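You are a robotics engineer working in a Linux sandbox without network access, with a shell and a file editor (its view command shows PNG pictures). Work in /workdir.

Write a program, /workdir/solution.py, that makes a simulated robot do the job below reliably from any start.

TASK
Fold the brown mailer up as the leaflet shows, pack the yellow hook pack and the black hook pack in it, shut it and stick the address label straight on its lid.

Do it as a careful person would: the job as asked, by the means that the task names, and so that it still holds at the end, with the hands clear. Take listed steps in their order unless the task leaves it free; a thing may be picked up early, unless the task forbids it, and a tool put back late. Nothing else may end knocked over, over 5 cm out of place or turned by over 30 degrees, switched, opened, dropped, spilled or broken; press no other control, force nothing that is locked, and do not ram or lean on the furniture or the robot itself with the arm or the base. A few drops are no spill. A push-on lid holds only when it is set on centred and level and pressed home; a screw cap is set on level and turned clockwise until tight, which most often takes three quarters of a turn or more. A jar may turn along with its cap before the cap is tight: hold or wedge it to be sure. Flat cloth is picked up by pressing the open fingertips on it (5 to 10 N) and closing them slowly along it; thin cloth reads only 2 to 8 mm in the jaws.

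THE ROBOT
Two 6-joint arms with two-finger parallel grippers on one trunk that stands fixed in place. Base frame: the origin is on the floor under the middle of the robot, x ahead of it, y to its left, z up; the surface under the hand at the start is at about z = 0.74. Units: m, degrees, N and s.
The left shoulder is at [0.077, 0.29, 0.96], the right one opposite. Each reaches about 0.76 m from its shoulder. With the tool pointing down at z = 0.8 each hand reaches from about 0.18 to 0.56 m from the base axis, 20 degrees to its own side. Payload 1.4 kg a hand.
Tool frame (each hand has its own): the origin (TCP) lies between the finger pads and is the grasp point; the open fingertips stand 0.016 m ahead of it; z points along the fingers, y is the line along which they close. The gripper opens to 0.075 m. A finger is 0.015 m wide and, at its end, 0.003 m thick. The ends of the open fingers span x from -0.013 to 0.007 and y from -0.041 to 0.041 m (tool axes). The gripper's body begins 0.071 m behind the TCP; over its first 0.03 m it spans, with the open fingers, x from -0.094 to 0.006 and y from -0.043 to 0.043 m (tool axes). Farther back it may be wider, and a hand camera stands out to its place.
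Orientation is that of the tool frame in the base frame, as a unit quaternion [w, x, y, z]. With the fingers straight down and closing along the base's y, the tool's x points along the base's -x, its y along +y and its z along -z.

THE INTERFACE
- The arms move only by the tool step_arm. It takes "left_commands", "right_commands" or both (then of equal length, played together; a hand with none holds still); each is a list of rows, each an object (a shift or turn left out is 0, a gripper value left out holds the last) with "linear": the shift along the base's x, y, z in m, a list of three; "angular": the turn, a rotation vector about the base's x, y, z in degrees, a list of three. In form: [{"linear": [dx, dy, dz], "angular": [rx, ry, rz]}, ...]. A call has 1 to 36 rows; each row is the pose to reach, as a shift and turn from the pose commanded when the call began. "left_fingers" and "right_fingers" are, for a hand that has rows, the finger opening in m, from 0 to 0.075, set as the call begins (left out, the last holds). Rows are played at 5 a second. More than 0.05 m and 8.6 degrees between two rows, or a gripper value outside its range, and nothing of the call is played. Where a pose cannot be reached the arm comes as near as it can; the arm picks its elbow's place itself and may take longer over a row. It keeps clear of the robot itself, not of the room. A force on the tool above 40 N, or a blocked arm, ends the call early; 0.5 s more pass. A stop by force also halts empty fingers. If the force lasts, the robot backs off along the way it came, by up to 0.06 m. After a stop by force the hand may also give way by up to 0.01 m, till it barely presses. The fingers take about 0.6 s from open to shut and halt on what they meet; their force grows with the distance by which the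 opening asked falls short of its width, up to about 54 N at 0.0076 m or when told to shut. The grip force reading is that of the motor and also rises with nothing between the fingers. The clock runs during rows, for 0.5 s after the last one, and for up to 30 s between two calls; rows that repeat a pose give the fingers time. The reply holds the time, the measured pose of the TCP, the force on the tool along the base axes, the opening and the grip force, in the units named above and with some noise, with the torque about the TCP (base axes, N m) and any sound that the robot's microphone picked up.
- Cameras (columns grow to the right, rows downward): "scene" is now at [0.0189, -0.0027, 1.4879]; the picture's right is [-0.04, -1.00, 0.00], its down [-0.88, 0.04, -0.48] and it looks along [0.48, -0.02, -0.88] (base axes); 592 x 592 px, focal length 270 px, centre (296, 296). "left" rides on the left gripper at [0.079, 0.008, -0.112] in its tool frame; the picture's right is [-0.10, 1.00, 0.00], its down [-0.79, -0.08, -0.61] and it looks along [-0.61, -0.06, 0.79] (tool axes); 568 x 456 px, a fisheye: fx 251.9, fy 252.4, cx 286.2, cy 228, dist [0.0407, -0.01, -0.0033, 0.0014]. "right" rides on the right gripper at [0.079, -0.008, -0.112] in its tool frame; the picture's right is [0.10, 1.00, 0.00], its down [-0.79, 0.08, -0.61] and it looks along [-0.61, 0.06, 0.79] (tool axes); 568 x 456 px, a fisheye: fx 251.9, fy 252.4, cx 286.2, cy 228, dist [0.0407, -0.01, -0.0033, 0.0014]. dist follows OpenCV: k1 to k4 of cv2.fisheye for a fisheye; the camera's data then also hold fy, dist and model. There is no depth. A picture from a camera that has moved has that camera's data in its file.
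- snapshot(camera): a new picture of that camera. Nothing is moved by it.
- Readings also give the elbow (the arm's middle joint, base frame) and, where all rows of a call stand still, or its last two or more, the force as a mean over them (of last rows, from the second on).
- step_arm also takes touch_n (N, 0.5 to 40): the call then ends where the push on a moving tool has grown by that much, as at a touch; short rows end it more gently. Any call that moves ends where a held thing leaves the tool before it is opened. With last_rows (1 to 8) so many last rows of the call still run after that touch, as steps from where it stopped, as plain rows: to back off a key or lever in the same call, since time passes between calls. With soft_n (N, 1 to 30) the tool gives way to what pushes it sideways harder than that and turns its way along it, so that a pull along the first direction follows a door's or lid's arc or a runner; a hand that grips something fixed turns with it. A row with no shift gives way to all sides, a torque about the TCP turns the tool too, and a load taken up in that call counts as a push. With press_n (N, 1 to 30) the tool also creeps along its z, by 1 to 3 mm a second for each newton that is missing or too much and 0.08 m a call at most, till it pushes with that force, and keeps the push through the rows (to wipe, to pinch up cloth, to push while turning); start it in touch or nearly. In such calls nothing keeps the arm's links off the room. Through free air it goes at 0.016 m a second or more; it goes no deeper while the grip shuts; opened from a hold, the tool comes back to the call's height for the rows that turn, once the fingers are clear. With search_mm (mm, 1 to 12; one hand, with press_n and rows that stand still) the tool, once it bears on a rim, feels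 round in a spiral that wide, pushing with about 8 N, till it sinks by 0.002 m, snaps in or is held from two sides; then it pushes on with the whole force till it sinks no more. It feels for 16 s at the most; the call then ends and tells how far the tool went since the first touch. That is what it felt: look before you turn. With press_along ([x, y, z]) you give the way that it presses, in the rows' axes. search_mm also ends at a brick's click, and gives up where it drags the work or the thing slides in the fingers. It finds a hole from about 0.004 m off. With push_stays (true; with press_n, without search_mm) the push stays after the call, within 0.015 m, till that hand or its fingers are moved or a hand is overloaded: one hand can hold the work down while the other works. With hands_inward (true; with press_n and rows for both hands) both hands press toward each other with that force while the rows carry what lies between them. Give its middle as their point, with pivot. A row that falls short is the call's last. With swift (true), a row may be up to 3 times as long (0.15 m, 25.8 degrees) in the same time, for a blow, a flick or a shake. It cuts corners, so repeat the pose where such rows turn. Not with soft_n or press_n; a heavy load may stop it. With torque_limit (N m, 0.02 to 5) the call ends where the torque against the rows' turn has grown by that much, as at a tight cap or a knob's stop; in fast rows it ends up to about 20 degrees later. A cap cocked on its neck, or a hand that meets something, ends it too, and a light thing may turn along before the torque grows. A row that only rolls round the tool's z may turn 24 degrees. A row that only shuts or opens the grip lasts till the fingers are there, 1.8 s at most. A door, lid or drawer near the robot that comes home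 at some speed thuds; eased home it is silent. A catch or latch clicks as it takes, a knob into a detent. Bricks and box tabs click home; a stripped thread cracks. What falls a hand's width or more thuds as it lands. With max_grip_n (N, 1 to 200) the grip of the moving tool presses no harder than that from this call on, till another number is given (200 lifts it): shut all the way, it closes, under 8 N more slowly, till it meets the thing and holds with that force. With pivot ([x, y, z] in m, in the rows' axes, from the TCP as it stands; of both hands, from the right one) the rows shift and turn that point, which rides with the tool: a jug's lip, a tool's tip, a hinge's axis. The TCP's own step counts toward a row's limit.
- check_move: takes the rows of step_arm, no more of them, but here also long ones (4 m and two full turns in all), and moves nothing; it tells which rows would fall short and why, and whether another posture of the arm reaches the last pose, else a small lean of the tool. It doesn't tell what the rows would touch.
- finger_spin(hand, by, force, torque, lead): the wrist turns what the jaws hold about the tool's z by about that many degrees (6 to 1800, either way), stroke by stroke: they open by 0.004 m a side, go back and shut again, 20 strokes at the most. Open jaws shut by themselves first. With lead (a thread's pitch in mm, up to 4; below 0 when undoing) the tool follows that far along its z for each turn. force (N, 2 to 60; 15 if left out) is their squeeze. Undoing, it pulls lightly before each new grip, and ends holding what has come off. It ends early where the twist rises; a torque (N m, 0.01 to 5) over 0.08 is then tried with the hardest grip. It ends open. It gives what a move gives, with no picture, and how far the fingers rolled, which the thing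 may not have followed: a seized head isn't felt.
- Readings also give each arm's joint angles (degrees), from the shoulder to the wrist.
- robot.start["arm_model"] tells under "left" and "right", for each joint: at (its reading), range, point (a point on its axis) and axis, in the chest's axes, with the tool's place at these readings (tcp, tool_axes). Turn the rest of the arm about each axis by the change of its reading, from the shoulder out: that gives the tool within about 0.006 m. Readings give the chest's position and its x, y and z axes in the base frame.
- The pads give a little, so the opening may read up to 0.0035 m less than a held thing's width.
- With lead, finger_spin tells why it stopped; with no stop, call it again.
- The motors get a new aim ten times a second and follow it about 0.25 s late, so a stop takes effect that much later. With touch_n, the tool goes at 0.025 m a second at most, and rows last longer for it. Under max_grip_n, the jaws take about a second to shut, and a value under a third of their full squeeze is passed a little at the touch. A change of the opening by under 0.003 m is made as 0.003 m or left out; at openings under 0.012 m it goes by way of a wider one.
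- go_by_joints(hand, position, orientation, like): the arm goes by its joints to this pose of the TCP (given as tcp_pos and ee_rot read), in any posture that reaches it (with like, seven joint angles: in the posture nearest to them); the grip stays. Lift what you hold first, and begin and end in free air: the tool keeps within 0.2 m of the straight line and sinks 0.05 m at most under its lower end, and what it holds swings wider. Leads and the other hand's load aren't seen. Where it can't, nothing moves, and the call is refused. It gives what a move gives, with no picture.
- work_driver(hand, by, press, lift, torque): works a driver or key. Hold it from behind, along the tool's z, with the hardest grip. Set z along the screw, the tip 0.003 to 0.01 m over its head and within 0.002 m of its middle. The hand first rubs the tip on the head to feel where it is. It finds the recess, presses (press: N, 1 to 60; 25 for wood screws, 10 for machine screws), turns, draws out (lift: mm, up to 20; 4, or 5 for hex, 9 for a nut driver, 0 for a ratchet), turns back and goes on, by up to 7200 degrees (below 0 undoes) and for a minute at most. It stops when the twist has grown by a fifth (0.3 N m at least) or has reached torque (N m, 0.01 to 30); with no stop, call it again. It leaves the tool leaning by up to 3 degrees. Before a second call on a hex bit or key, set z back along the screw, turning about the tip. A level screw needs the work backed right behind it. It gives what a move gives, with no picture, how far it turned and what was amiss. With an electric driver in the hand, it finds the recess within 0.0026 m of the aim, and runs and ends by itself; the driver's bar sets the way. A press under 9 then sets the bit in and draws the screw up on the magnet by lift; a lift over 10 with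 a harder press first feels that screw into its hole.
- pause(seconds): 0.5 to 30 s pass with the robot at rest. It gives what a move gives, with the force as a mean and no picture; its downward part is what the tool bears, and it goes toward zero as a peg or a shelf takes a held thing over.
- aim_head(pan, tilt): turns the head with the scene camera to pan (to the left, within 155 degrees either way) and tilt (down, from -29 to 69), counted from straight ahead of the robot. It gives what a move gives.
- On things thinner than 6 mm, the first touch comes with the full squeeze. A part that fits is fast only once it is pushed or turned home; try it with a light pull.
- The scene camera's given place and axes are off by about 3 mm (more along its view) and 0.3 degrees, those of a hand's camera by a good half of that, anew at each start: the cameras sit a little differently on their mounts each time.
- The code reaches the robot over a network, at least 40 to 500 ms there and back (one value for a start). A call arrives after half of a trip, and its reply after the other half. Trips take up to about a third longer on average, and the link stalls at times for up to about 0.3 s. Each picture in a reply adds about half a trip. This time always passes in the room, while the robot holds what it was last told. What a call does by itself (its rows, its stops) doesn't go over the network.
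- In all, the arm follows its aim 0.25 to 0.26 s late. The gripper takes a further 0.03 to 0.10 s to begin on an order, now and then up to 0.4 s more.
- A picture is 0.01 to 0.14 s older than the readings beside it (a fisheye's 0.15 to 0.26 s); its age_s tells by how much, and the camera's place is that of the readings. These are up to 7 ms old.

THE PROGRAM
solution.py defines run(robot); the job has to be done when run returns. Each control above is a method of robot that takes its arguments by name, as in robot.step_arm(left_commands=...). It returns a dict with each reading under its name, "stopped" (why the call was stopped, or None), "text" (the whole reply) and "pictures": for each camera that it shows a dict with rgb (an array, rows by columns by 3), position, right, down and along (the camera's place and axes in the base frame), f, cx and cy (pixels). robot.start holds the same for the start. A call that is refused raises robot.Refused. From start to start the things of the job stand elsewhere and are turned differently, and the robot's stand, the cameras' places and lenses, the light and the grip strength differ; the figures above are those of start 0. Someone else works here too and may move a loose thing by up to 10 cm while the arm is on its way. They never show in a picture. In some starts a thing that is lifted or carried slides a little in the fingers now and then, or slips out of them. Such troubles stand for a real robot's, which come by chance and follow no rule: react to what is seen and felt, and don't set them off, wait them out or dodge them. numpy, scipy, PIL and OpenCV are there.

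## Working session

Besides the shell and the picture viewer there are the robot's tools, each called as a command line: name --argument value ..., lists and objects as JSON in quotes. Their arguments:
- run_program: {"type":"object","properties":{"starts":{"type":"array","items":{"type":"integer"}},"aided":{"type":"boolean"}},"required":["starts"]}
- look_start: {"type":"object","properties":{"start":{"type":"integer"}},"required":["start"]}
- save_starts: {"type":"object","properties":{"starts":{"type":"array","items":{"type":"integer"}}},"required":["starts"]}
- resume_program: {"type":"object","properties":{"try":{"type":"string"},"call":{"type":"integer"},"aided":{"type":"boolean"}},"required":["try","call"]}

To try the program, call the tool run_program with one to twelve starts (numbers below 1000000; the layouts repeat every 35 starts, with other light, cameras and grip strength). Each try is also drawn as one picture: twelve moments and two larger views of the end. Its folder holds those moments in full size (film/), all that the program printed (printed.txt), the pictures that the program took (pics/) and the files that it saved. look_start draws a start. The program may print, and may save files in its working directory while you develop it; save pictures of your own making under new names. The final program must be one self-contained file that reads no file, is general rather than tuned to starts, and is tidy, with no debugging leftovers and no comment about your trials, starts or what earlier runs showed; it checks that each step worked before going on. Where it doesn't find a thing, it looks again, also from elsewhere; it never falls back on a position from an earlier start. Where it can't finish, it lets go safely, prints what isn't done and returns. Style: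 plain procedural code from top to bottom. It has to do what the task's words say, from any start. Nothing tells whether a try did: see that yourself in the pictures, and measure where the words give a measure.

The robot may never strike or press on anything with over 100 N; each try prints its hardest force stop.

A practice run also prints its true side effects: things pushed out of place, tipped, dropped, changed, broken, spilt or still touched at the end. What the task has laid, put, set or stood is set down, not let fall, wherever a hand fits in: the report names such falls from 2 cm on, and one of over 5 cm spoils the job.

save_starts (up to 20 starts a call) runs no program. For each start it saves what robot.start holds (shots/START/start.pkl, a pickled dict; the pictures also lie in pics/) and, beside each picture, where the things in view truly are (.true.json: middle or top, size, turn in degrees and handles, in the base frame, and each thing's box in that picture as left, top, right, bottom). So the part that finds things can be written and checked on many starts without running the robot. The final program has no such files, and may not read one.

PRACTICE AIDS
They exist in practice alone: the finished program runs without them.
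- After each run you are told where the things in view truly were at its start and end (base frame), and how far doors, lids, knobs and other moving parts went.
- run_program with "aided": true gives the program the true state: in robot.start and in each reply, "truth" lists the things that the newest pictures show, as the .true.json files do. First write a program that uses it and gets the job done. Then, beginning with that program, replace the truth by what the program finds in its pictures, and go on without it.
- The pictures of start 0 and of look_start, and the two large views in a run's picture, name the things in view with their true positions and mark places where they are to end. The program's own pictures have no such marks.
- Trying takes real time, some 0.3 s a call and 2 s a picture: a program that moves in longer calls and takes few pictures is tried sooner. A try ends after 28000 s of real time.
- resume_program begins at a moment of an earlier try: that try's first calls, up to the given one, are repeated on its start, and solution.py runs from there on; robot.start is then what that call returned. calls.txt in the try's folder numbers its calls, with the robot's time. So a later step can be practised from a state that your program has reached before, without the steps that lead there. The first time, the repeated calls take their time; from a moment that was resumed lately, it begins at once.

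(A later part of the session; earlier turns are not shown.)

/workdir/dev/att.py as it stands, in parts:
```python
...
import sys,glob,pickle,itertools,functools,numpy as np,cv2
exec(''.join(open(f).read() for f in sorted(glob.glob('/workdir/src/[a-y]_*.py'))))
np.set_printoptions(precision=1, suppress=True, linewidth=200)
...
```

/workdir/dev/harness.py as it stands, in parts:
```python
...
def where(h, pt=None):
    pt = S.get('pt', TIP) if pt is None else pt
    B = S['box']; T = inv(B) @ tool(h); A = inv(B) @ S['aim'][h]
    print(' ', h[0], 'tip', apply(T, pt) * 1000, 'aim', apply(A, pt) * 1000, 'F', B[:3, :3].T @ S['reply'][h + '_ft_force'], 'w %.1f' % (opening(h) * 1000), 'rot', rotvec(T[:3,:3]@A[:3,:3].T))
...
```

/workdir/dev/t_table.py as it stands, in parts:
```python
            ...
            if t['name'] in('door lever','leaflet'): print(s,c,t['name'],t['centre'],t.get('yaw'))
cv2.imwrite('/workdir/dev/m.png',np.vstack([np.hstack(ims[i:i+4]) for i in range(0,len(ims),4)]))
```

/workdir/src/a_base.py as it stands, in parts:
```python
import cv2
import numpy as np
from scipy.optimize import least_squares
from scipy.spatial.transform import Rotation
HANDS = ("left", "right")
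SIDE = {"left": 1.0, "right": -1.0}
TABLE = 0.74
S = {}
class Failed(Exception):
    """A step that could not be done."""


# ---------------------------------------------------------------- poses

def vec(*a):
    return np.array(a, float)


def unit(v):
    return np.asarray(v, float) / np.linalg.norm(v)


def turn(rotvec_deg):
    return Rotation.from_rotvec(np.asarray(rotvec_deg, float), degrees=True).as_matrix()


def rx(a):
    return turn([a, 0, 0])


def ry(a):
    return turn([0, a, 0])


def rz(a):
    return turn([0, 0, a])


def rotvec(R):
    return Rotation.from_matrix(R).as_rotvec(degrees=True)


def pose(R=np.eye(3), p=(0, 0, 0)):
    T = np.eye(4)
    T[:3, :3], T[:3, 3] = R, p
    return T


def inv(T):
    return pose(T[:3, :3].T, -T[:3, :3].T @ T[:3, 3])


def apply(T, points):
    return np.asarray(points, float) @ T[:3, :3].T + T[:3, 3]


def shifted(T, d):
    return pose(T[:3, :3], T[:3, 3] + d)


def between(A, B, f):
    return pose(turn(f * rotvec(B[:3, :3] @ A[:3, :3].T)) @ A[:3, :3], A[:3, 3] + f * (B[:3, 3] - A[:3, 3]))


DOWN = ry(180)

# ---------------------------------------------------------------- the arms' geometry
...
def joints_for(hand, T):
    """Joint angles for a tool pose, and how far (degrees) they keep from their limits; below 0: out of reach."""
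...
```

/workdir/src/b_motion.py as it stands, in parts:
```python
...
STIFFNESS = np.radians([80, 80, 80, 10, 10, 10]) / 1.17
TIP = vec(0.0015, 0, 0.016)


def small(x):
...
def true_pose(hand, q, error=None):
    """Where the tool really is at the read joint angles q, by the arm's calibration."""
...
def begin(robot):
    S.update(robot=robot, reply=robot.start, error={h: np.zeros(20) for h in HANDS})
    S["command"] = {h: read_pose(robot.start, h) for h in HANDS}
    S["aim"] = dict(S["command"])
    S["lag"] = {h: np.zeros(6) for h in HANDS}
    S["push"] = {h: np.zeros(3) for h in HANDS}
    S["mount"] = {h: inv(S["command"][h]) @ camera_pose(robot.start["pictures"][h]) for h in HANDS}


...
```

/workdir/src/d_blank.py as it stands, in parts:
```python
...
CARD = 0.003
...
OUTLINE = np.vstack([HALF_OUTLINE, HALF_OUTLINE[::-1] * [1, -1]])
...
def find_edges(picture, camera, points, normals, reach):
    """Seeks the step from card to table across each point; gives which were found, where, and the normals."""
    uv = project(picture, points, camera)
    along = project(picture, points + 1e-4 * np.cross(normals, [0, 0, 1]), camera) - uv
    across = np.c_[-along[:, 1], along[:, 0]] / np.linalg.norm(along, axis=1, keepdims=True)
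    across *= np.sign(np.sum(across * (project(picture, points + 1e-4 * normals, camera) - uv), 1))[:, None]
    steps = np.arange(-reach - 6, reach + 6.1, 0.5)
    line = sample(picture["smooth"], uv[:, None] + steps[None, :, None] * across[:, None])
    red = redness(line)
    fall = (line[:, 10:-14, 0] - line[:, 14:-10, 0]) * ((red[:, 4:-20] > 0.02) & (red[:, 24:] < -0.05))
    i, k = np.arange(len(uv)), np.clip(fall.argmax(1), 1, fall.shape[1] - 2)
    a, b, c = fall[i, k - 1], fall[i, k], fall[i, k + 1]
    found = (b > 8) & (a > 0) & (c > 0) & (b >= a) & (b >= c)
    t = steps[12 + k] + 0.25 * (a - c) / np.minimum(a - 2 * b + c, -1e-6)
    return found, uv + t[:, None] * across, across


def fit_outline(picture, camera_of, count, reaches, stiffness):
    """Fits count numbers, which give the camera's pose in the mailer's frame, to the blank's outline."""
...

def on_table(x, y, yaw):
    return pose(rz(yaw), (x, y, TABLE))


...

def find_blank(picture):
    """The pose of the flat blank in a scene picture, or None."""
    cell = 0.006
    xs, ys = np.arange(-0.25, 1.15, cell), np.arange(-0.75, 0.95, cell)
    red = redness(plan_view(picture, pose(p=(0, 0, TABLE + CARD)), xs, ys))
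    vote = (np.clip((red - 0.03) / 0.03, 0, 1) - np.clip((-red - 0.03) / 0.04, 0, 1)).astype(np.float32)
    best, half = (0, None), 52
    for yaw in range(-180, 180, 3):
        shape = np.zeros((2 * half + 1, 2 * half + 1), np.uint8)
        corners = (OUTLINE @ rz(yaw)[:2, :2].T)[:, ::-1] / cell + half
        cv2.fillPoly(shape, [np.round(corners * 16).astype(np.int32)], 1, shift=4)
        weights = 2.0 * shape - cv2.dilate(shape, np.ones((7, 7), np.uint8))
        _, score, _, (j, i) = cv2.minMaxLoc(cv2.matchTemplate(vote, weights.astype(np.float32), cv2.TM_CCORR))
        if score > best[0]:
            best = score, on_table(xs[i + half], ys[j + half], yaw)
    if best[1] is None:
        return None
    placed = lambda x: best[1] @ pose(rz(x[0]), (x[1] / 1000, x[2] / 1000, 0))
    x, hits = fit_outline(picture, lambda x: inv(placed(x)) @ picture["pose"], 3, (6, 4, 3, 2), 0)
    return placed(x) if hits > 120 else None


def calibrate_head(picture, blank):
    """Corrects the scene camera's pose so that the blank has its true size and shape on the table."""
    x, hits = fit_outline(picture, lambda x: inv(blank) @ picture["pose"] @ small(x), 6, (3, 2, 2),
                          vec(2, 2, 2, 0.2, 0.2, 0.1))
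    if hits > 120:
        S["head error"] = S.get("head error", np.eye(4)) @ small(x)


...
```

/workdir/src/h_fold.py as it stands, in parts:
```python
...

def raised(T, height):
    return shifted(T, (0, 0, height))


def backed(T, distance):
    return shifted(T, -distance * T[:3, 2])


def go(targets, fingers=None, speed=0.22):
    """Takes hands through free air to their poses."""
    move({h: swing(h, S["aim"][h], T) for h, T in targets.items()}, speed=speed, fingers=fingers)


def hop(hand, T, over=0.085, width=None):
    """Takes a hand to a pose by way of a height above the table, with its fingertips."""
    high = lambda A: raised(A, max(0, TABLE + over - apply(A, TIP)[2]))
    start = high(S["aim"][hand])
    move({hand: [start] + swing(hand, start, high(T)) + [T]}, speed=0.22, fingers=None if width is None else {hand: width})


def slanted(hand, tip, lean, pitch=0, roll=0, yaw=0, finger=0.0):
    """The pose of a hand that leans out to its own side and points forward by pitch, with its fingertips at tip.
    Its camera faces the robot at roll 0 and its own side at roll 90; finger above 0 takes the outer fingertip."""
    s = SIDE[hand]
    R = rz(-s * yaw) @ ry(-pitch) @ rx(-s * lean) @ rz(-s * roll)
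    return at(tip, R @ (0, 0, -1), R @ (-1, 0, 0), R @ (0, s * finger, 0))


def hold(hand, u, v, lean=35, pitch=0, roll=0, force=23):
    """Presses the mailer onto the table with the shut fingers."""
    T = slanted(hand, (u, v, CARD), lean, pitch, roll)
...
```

```bash
cd /workdir; python3 - <<'E'
import re
s=open('src/a_base.py').read()
s=s.replace('from scipy.optimize import least_squares','from scipy.optimize import least_squares, minimize')
s=s.replace('''def rx(a):
    return turn([a, 0, 0])


def ry(a):
    return turn([0, a, 0])


def rz(a):
    return turn([0, 0, a])
''','''def rx(a):
    c, s = math.cos(math.radians(a)), math.sin(math.radians(a))
    return np.array([[1, 0, 0], [0, c, -s], [0, s, c]])


def ry(a):
    c, s = math.cos(math.radians(a)), math.sin(math.radians(a))
    return np.array([[c, 0, s], [0, 1, 0], [-s, 0, c]])


def rz(a):
    c, s = math.cos(math.radians(a)), math.sin(math.radians(a))
    return np.array([[c, -s, 0], [s, c, 0], [0, 0, 1]])
''')
s=s.replace('''    return Rotation.from_rotvec(np.asarray(rotvec_deg, float), degrees=True).as_matrix()''','''    return cv2.Rodrigues(np.radians(np.array(rotvec_deg, float)))[0]''')
s=s.replace('import cv2\n','import math\n\nimport cv2\n',1)
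s=s.replace('''    """A step that could not be done."""
''','''    """A step that could not be done."""


def require(condition, trouble):
    if not condition:
        raise Failed(trouble)


def other(hand):
    return "left" if hand == "right" else "right"
''')
s=s.replace('''def between(A, B, f):''','''def raised(T, height):
    return shifted(T, (0, 0, height))


def backed(T, distance):
    return shifted(T, -distance * T[:3, 2])


def nudged(T, x):
    """A pose on the table, moved by x: millimetres along its x and y, and degrees about its z."""
    return T @ pose(rz(x[2]), (x[0] / 1000, x[1] / 1000, 0))


def on_table(x, y, yaw):
    return pose(rz(yaw), (x, y, TABLE))


def yaw_of(T):
    return np.degrees(np.arctan2(T[1, 0], T[0, 0]))


def distance(A, B):
    return np.linalg.norm(A[:3, 3] - B[:3, 3])


def angle_between(A, B):
    return np.linalg.norm(rotvec(B[:3, :3] @ A[:3, :3].T))


def between(A, B, f):''')
s=s.replace('def backed(T, distance):\n    return shifted(T, -distance * T[:3, 2])','def backed(T, length):\n    return shifted(T, -length * T[:3, 2])')
s=s.replace('''DOWN = ry(180)
''','''def facing(pointing, side):
    """The rotation with its z along pointing and its x toward side."""
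    z = unit(pointing)
    x = unit(np.asarray(side, float) - z * (z @ np.asarray(side, float)))
    return np.stack([x, np.cross(z, x), z], 1)


DOWN = ry(180)
''')
open('src/a_base.py','w').write(s)
E
cat > src/c_camera.py <<'E'


# ---------------------------------------------------------------- cameras

def camera_pose(picture):
    u, _, vt = np.linalg.svd(np.stack([picture["right"], picture["down"], picture["along"]], 1))
    return pose(u @ vt, picture["position"])


def developed(raw, camera):
    """A picture with the camera's calibrated pose under "pose" and its colours, freed of their cast, under "colour"."""
    picture = dict(raw, pose=camera_pose(raw))
    if camera == "scene":
        picture["pose"] = picture["pose"] @ S["head error"]
    else:
        picture["joints"] = joints_for(camera, picture["pose"] @ inv(S["mount"][camera]))[0]
        picture["pose"] = true_pose(camera, picture["joints"]) @ S["mount"][camera]
    picture["colour"] = cv2.GaussianBlur(raw["rgb"].astype(np.float32), (0, 0), 0.7) * S["gain"][camera]
    return picture


def look(camera):
    return developed(S["robot"].snapshot(camera=camera)["pictures"][camera], camera)


def project(picture, points, camera=None):
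    c = apply(inv(picture["pose"] if camera is None else camera), points)
    if "dist" not in picture:
        return c[..., :2] / np.maximum(c[..., 2:], 1e-3) * picture["f"] + [picture["cx"], picture["cy"]]
    r = np.hypot(c[..., 0], c[..., 1]) + 1e-12
    angle = np.arctan2(r, c[..., 2])
    scale = angle * np.polyval(list(picture["dist"][::-1]) + [1], angle * angle) / r
    return c[..., :2] * scale[..., None] * [picture["f"], picture["fy"]] + [picture["cx"], picture["cy"]]


def sample(image, uv):
    uv = np.asarray(uv, np.float32)
    return cv2.remap(image, uv[..., 0], uv[..., 1], cv2.INTER_LINEAR)


def plan_view(picture, frame, xs, ys):
    """The picture as seen square onto the plane z = 0 of a frame; rows run along xs, columns along ys."""
    grid = np.stack(np.broadcast_arrays(xs[:, None], ys[None, :], 0.0), -1)
    return sample(picture["colour"], project(picture, apply(frame, grid)))


def redness(rgb):
    """Above 0 on card, well below 0 on the table top, about 0 on the robot."""
    return (rgb[..., 0] - rgb[..., 1]) / (rgb.sum(-1) + 30)


def warmth(rgb):
    return (rgb[..., 0] - rgb[..., 2]) / (rgb.sum(-1) + 30)


def ramp(value, start, end):
    return np.clip((value - start) / (end - start), 0, 1)


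def is_table(rgb):
    return np.minimum(ramp(redness(rgb), -0.025, -0.065), ramp(warmth(rgb), -0.01, -0.05))


def is_yellow(rgb):
    return ramp(warmth(rgb), 0.2, 0.27)


def is_card(rgb):
    return ramp(warmth(rgb), 0.025, 0.065) * (1 - is_yellow(rgb))


def card_vote(rgb):
    return is_card(rgb) - 0.85 * is_table(rgb) - 0.15 * (1 - is_card(rgb))


def balance_colours():
    """Finds the scene camera's cast from the robot's grey base plate, and the hand cameras' from the table top."""
    pictures = {c: developed(raw, c) for c, raw in S["robot"].start["pictures"].items()}
    plate = plan_view(pictures["scene"], pose(p=(0, 0, PLATE[1])), np.linspace(0.06, 0.14, 9), np.linspace(-0.2, 0.2, 41))
    grey = np.mean(plate[plate.sum(-1) < 1.2 * np.median(plate.sum(-1))], 0)
    S["gain"]["scene"] = grey.mean() / grey
    tops = {}
    for camera, picture in pictures.items():
        rgb = plan_view(picture, on_table(0, 0, 0), np.arange(0.2, 0.8, 0.005), np.arange(-0.4, 0.6, 0.005)) * S["gain"][camera]
        tops[camera] = np.median(rgb[(redness(rgb) < -0.06) & (warmth(rgb) < -0.03)], 0)
    for hand in HANDS:
        gain = tops["scene"] / tops[hand]
        S["gain"][hand] = gain / gain.mean()


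# ---------------------------------------------------------------- finding shapes in pictures

def search_outline(picture, vote_of, outline, height, yaws, cell):
    """Seeks a flat shape that lies at a height above the table. Gives its pose and the share of it that is seen."""
    xs, ys = np.arange(-0.2, 1.15, cell), np.arange(-0.8, 0.95, cell)
    vote = vote_of(plan_view(picture, pose(p=(0, 0, TABLE + height)), xs, ys)).astype(np.float32)
    half = int(np.linalg.norm(outline, axis=1).max() / cell) + 5
    best, best_pose = -np.inf, None
    for yaw in yaws:
        shape = np.zeros((2 * half + 1, 2 * half + 1), np.uint8)
        corners = (outline @ rz(yaw)[:2, :2].T)[:, ::-1] / cell + half
        cv2.fillPoly(shape, [np.round(corners * 16).astype(np.int32)], 1, shift=4)
        rim = cv2.dilate(shape, np.ones((9, 9), np.uint8)) - shape
        weights = (shape / shape.sum() - rim / rim.sum()).astype(np.float32) / 2
        _, score, _, (j, i) = cv2.minMaxLoc(cv2.matchTemplate(vote, weights, cv2.TM_CCORR))
        if score > best:
            best, best_pose = score, on_table(xs[i + half], ys[j + half], yaw)
    return best_pose, best


def gaze(picture, centre, radius, size=400):
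    """The part of a picture around a point, as a pinhole camera sees it, and the function that projects into it."""
    eye = picture["pose"][:3, 3]
    frame = pose(facing(centre - eye, picture["pose"][:3, 0]), eye)
    f = size / 2 * max(0.7, np.linalg.norm(centre - eye) / radius)
    steps = (np.arange(size) - size / 2) / f
    rays = np.stack(np.broadcast_arrays(steps[None, :], steps[:, None], 1.0), -1)

    def pixels(points):
        c = (points - eye) @ frame[:3, :3]
        return c[:, :2] / np.maximum(c[:, 2:], 0.01) * f + size / 2

    return sample(picture["colour"], project(picture, apply(frame, rays))), pixels


def silhouette(solids, pixels, shape):
    mask = np.zeros(shape, np.uint8)
    for corners in solids:
        cv2.fillConvexPoly(mask, cv2.convexHull(np.round(pixels(corners) * 16).astype(np.int32)), 1, shift=4)
    return mask


def fit_solids(pictures, vote_of, centre, radius, solids_of, spread):
    """Finds the numbers x, each about within its spread, at which the convex solids solids_of(x) cover most votes.
    Also gives how well they then agree with the pictures, from -1 to 1."""
    views = [(vote_of(rgb).astype(np.float32), pixels) for rgb, pixels in (gaze(p, centre, radius) for p in pictures)]

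    def loss(y):
        solids, total = solids_of(y * spread), 4 * y @ y
        for vote, pixels in views:
            mask = silhouette(solids, pixels, vote.shape)
            total -= cv2.mean(vote, mask)[0] * cv2.countNonZero(mask)
        return total

    y = np.zeros(len(spread))
    for step in (1, -0.6, 0.25):
        y = minimize(loss, y, method="Nelder-Mead", options=dict(
            initial_simplex=y + step * np.vstack([0 * y, np.eye(len(y))]), xatol=0.02, fatol=3, maxfev=60 * len(y))).x
    agreement = []
    for vote, pixels in views:
        mask = silhouette(solids_of(y * spread), pixels, vote.shape)
        inner, outer = cv2.erode(mask, np.ones((15, 15))), cv2.dilate(mask, np.ones((15, 15)))
        clear = np.where(np.abs(vote) > 0.5, np.sign(vote), 0) * (outer - inner) * (2.0 * mask - 1)
        agreement.append(clear.sum() / (np.abs(clear).sum() + 50))
    return y * spread, np.mean(agreement)
E
cat > src/f_model.py <<'E'


# ---------------------------------------------------------------- the mailer's panels

def make_panels():
    """For each panel: its parent, its crease (x out along the flat panel, z up) and its corners in the flat blank."""
    panels = {}

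    def add(name, parent, origin, heading, outline):
        crease = pose(rz(heading), (origin[0] / 1000, origin[1] / 1000, CARD / 2))
        panels[name] = parent, crease, np.array([(x / 1000, y / 1000, z) for x, y in outline for z in (0, CARD)])

    def both(half):
        return half + [(x, -y) for x, y in half[::-1]]

    add("floor", None, (0, 0), 0, both([(-56.5, 88), (56.5, 88)]))
    add("front", "floor", (-56.5, 0), 180, both([(-117.5, 85), (-56.5, 85)]))
    add("back", "floor", (56.5, 0), 0, both([(56.5, 85), (117.5, 85)]))
    add("lid", "back", (117.5, 0), 0, both([(117.5, 77), (227.5, 77)]))
    add("flap", "lid", (227.5, 0), 0, both([(227.5, 73), (267, 73), (278, 69), (282, 58)]))
    ear = [(60, 85), (60, 138), (101, 138), (116, 116), (116, 85)]
    for hand, s in SIDE.items():
        for name, parent, y, outline in (
                ("front ear", "front", 85, [(-x, y) for x, y in ear]), ("back ear", "back", 85, ear),
                ("wing", "lid", 77, [(119, 77), (119, 83), (130, 102), (145, 114), (168, 128), (201, 128), (219.5, 77)]),
                ("outer", "floor", 88.2, [(-57.5, 88.2), (-57.5, 149.3), (57.5, 149.3), (57.5, 88.2)]),
                ("top", hand + " outer", 149.3, [(-52.5, 149.3), (-52.5, 156.1), (52.5, 156.1), (52.5, 149.3)]),
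                ("inner", hand + " top", 156.1, [(-52.5, 156.1), (-49.5, 216), (49.5, 216), (52.5, 156.1)])):
            add(f"{hand} {name}", parent, (0, s * y), s * 90, [(x, s * y) for x, y in outline])
    return panels


PANELS = make_panels()
UNCREASE = {name: inv(crease) for name, (_, crease, _) in PANELS.items()}


def placings(changes=None):
    """For each panel the transform from the flat blank to the folded mailer, with these changes to the known angles."""
    angles, out = {**S["angles"], **(changes or {})}, {None: np.eye(4)}
    for name, (parent, crease, _) in PANELS.items():
        out[name] = out[parent] @ crease @ pose(ry(-angles[name])) @ UNCREASE[name] if angles[name] else out[parent]
    return out


def crease_frame(name, angle=0.0):
    """The frame of a panel at this angle, in the mailer's frame: x from its crease outward, z the way it folds."""
    return placings()[PANELS[name][0]] @ PANELS[name][1] @ pose(ry(-angle))


def on_arc(name, angle, radius, along=0.0, behind=0.0):
    """The point, in the mailer's frame, that lies behind a panel's middle plane when its crease is at this angle."""
    return apply(crease_frame(name, angle), (radius, along, -behind))


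def track(*names, cameras=("scene",)):
    """Measures anew where the mailer stands, and the angles of the named creases."""
    pictures = [look(camera) for camera in cameras]

    def solids_of(x):
        box, placed = nudged(S["box"], x), placings({n: S["angles"][n] + a for n, a in zip(names, x[3:])})
        return [apply(box @ placed[n], corners) for n, (_, _, corners) in PANELS.items()]

    for _ in range(3):
        points = np.vstack(solids_of(np.zeros(3)))
        centre = (points.min(0) + points.max(0)) / 2
        radius = np.linalg.norm(points - centre, axis=1).max() + 0.05
        x, agreement = fit_solids(pictures, card_vote, centre, radius, solids_of, vec(10, 10, 4, *[12] * len(names)))
        S["box"] = nudged(S["box"], x)
        S["angles"].update({n: S["angles"][n] + a for n, a in zip(names, x[3:])})
        if np.hypot(x[0], x[1]) < 25 and agreement > 0.7:
            break
    return agreement
E
python3 - <<'E'
s=open('/workdir/src/d_blank.py').read()
s=s.replace('picture["smooth"]','picture["colour"]')
a=s.index('def on_table'); b=s.index('def calibrate_head')
s=s[:a]+'''def find_blank(picture):
    """The pose of the flat blank in a scene picture, or None."""
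    rough, _ = search_outline(picture, card_vote, OUTLINE, CARD, range(-180, 180, 3), 0.006)
    x, hits = fit_outline(picture, lambda x: inv(nudged(rough, x)) @ picture["pose"], 3, (6, 4, 3, 2), 0)
    return nudged(rough, x) if hits > 120 else None


'''+s[b:]
s=s.replace('S.get("head error", np.eye(4))','S["head error"]')
open('/workdir/src/d_blank.py','w').write(s)
s=open('/workdir/src/b_motion.py').read()
s=s.replace('''    S["mount"] = {h''','''    S["gain"], S["head error"] = {c: np.ones(3, np.float32) for c in robot.start["pictures"]}, np.eye(4)
    S["mount"] = {h''')
s=s.replace('TIP = vec(0.0015, 0, 0.016)\n','TIP = vec(0.0015, 0, 0.016)\nPLATE = (0.162, 0.856)\n')
open('/workdir/src/b_motion.py','w').write(s)
E
cat > dev/lib.py <<'E'
import sys,glob,pickle,time,json
exec(''.join(open(f).read() for f in sorted(glob.glob('/workdir/src/[a-y]_*.py'))))
np.set_printoptions(precision=1, suppress=True, linewidth=200)
def load(f):
    p=json.load(open(f[:-4]+'.json')); p['rgb']=cv2.imread(f)[:,:,::-1].copy(); return p
class Fake:
    def __init__(s,n): s.start=pickle.load(open(f'/workdir/shots/{n}/start.pkl','rb')); s.pic=s.start['pictures']
    def snapshot(s,camera): return {'pictures':s.pic}
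def fake(n):
    S.clear(); r=Fake(n); begin(r); balance_colours(); S['angles']={n:0. for n in PANELS}; return r
def montage(ims,n,w=None,out='/workdir/dev/m.png'):
    ims=[np.clip(i,0,255).astype(np.uint8)[:,:,::-1] for i in ims]
    if w: ims=[cv2.resize(i,(w,w*ims[0].shape[0]//ims[0].shape[1]),interpolation=cv2.INTER_AREA) for i in ims]
    while len(ims)%n: ims.append(np.zeros_like(ims[0]))
    cv2.imwrite(out,np.vstack([np.hstack(ims[i:i+n]) for i in range(0,len(ims),n)]))
def overlay(picture,solids,centre,radius,text=''):
    rgb,pixels=gaze(picture,centre,radius); im=(255*(np.clip(rgb,0,255)/255)**0.7).astype(np.uint8).copy()
    m=silhouette(solids,pixels,rgb.shape[:2]); im[(cv2.dilate(m,np.ones((3,3)))-m)>0]=(255,0,0)
    cv2.putText(im,text,(4,16),0,0.5,(255,255,0),1); return im
def box_solids():
    pl=placings(); return [apply(S['box']@pl[n],c) for n,(_,_,c) in PANELS.items()]
E
cat > dev/t_track.py <<'E'
exec(open('/workdir/dev/lib.py').read())
r=fake(0); print(S['gain'])
ck=pickle.load(open('runs/058_start0/ck_k.pkl','rb'))[1]; off=ck['_off']; S['head error']=ck['head error']; print(off*1000)
side=lambda h:{h+' '+k:90 for k in('front ear','back ear','outer','top','inner')}
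tray={'front':88,'back':88,**side('left'),**side('right')}
cases=[('008',(0.391,0.018,-10),{},()),('040',(0.377,-0.006,5),{'front':59,'back':83,'right front ear':21,'left wing':9},('front','back')),
('045',(0.379,-0.005,4),{'front':87,'back':83,'right front ear':21,'left wing':12,'left front ear':84,'left back ear':84},('back',)),
('051',(0.381,-0.007,5),{'front':88,'back':88,'right front ear':21,'left wing':12,**side('left')},()),
('053',(0.367,-0.006,4),{**tray,'left wing':12},('lid',)),('054',None,{**tray,'left wing':12},('lid',)),('056',None,{**tray,'left wing':12,'flap':95},('lid','flap')),
('057',None,{**tray,'left wing':96,'right wing':96,'flap':44},('lid','flap')),('058',None,{**tray,'left wing':96,'right wing':96,'flap':88,'lid':91},())]
rng=np.random.default_rng(0); ims=[]
import re
for run,p,ang,free in cases:
    r.pic={'scene':load(sorted(glob.glob(f'runs/{run}_start0/pics/*scene.png'))[-1])}
    if p is None or run=='053':
        m=re.findall(r'box \[([\d.-]+), ([\d.-]+), [\d.]+\] ([\d.-]+)',open(f'runs/{run}_start0/printed.txt').read()); p=[float(v) for v in m[-1]] if m else last
    last=p; T=shifted(on_table(*p),off)
    for k in range(3):
        S['angles']={n:0. for n in PANELS}|ang
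        for n in free: S['angles'][n]+=rng.uniform(-20,20)
        S['box']=nudged(T,rng.uniform(-1,1,3)*([15,15,8] if k<2 else [70,70,25])); t=time.time()
        a=track(*free); D=inv(T)@S['box']
        print(run,D[:2,3]*1000,'%.1f'%yaw_of(D),{n:round(S['angles'][n]-ang.get(n,0)) for n in free},'%.2f %.1fs'%(a,time.time()-t),end=' | ')
    print()
    ims.append(overlay(look('scene'),box_solids(),T[:3,3]+[0.03,0,0.05],0.25,run))
montage(ims,3)
E
python3 dev/t_track.py
```

```text
{'scene': array([1.1, 1. , 1. ], dtype=float32), 'right': array([1., 1., 1.], dtype=float32), 'left': array([1., 1., 1.], dtype=float32)}
[1.5 3.8 0. ]
008 [-0.4 -0.3] -0.1 {} 0.97 0.1s | 008 [-0.7  0.3] -0.2 {} 0.97 0.1s | 008 [-0.2 -0.1] -0.2 {} 0.97 0.2s | 
040 [-0.7  0.8] -0.1 {'front': -3, 'back': 1} 0.98 0.2s | 040 [-0.6  1. ] -0.1 {'front': -3, 'back': 1} 0.97 0.2s | 040 [-0.6  0.8] -0.0 {'front': -3, 'back': 1} 0.97 0.4s | 
045 [11.8  5.7] 0.1 {'back': -2} 0.94 0.1s | 045 [11.9  4.9] 0.1 {'back': -2} 0.94 0.1s | 045 [11.7  5.3] 0.1 {'back': -2} 0.94 0.1s | 
051 [-3.9 -0.9] 0.2 {} 0.84 0.1s | 051 [-4.  -1.1] 0.5 {} 0.83 0.1s | 051 [-4.2 -0.7] 0.7 {} 0.84 0.2s | 
053 [0.4 0.5] -0.1 {'lid': 4} 0.96 0.2s | 053 [0.6 0.3] -0.0 {'lid': 4} 0.96 0.1s | 053 [0.7 0. ] -0.1 {'lid': 4} 0.96 0.3s | 
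054 [1.  0.1] 0.2 {'lid': 3} 0.97 0.2s | 054 [1.  0.1] 0.2 {'lid': 3} 0.97 0.2s | 054 [1.1 0.2] 0.2 {'lid': 3} 0.97 0.3s | 
056 [ 0.8 -0.1] -0.1 {'lid': 7, 'flap': 12} 0.97 0.2s | 056 [ 0.5 -0.1] 0.0 {'lid': 7, 'flap': 3} 0.97 0.3s | 056 [ 0.8 -0.1] 0.1 {'lid': 7, 'flap': 10} 0.97 0.2s | 
057 [ 1.6 -0.2] 0.1 {'lid': 6, 'flap': -5} 0.96 0.2s | 057 [ 1.6 -0.1] 0.4 {'lid': 6, 'flap': 25} 0.94 0.2s | 057 [ 1.6 -0.3] 0.1 {'lid': 6, 'flap': 64} 0.96 0.5s | 
058 [-2.3 -0.1] 0.3 {} 0.93 0.1s | 058 [-2.3  0. ] -0.1 {} 0.93 0.1s | 058 [-2.3 -0.1] -0.1 {} 0.93 0.2s | 
```

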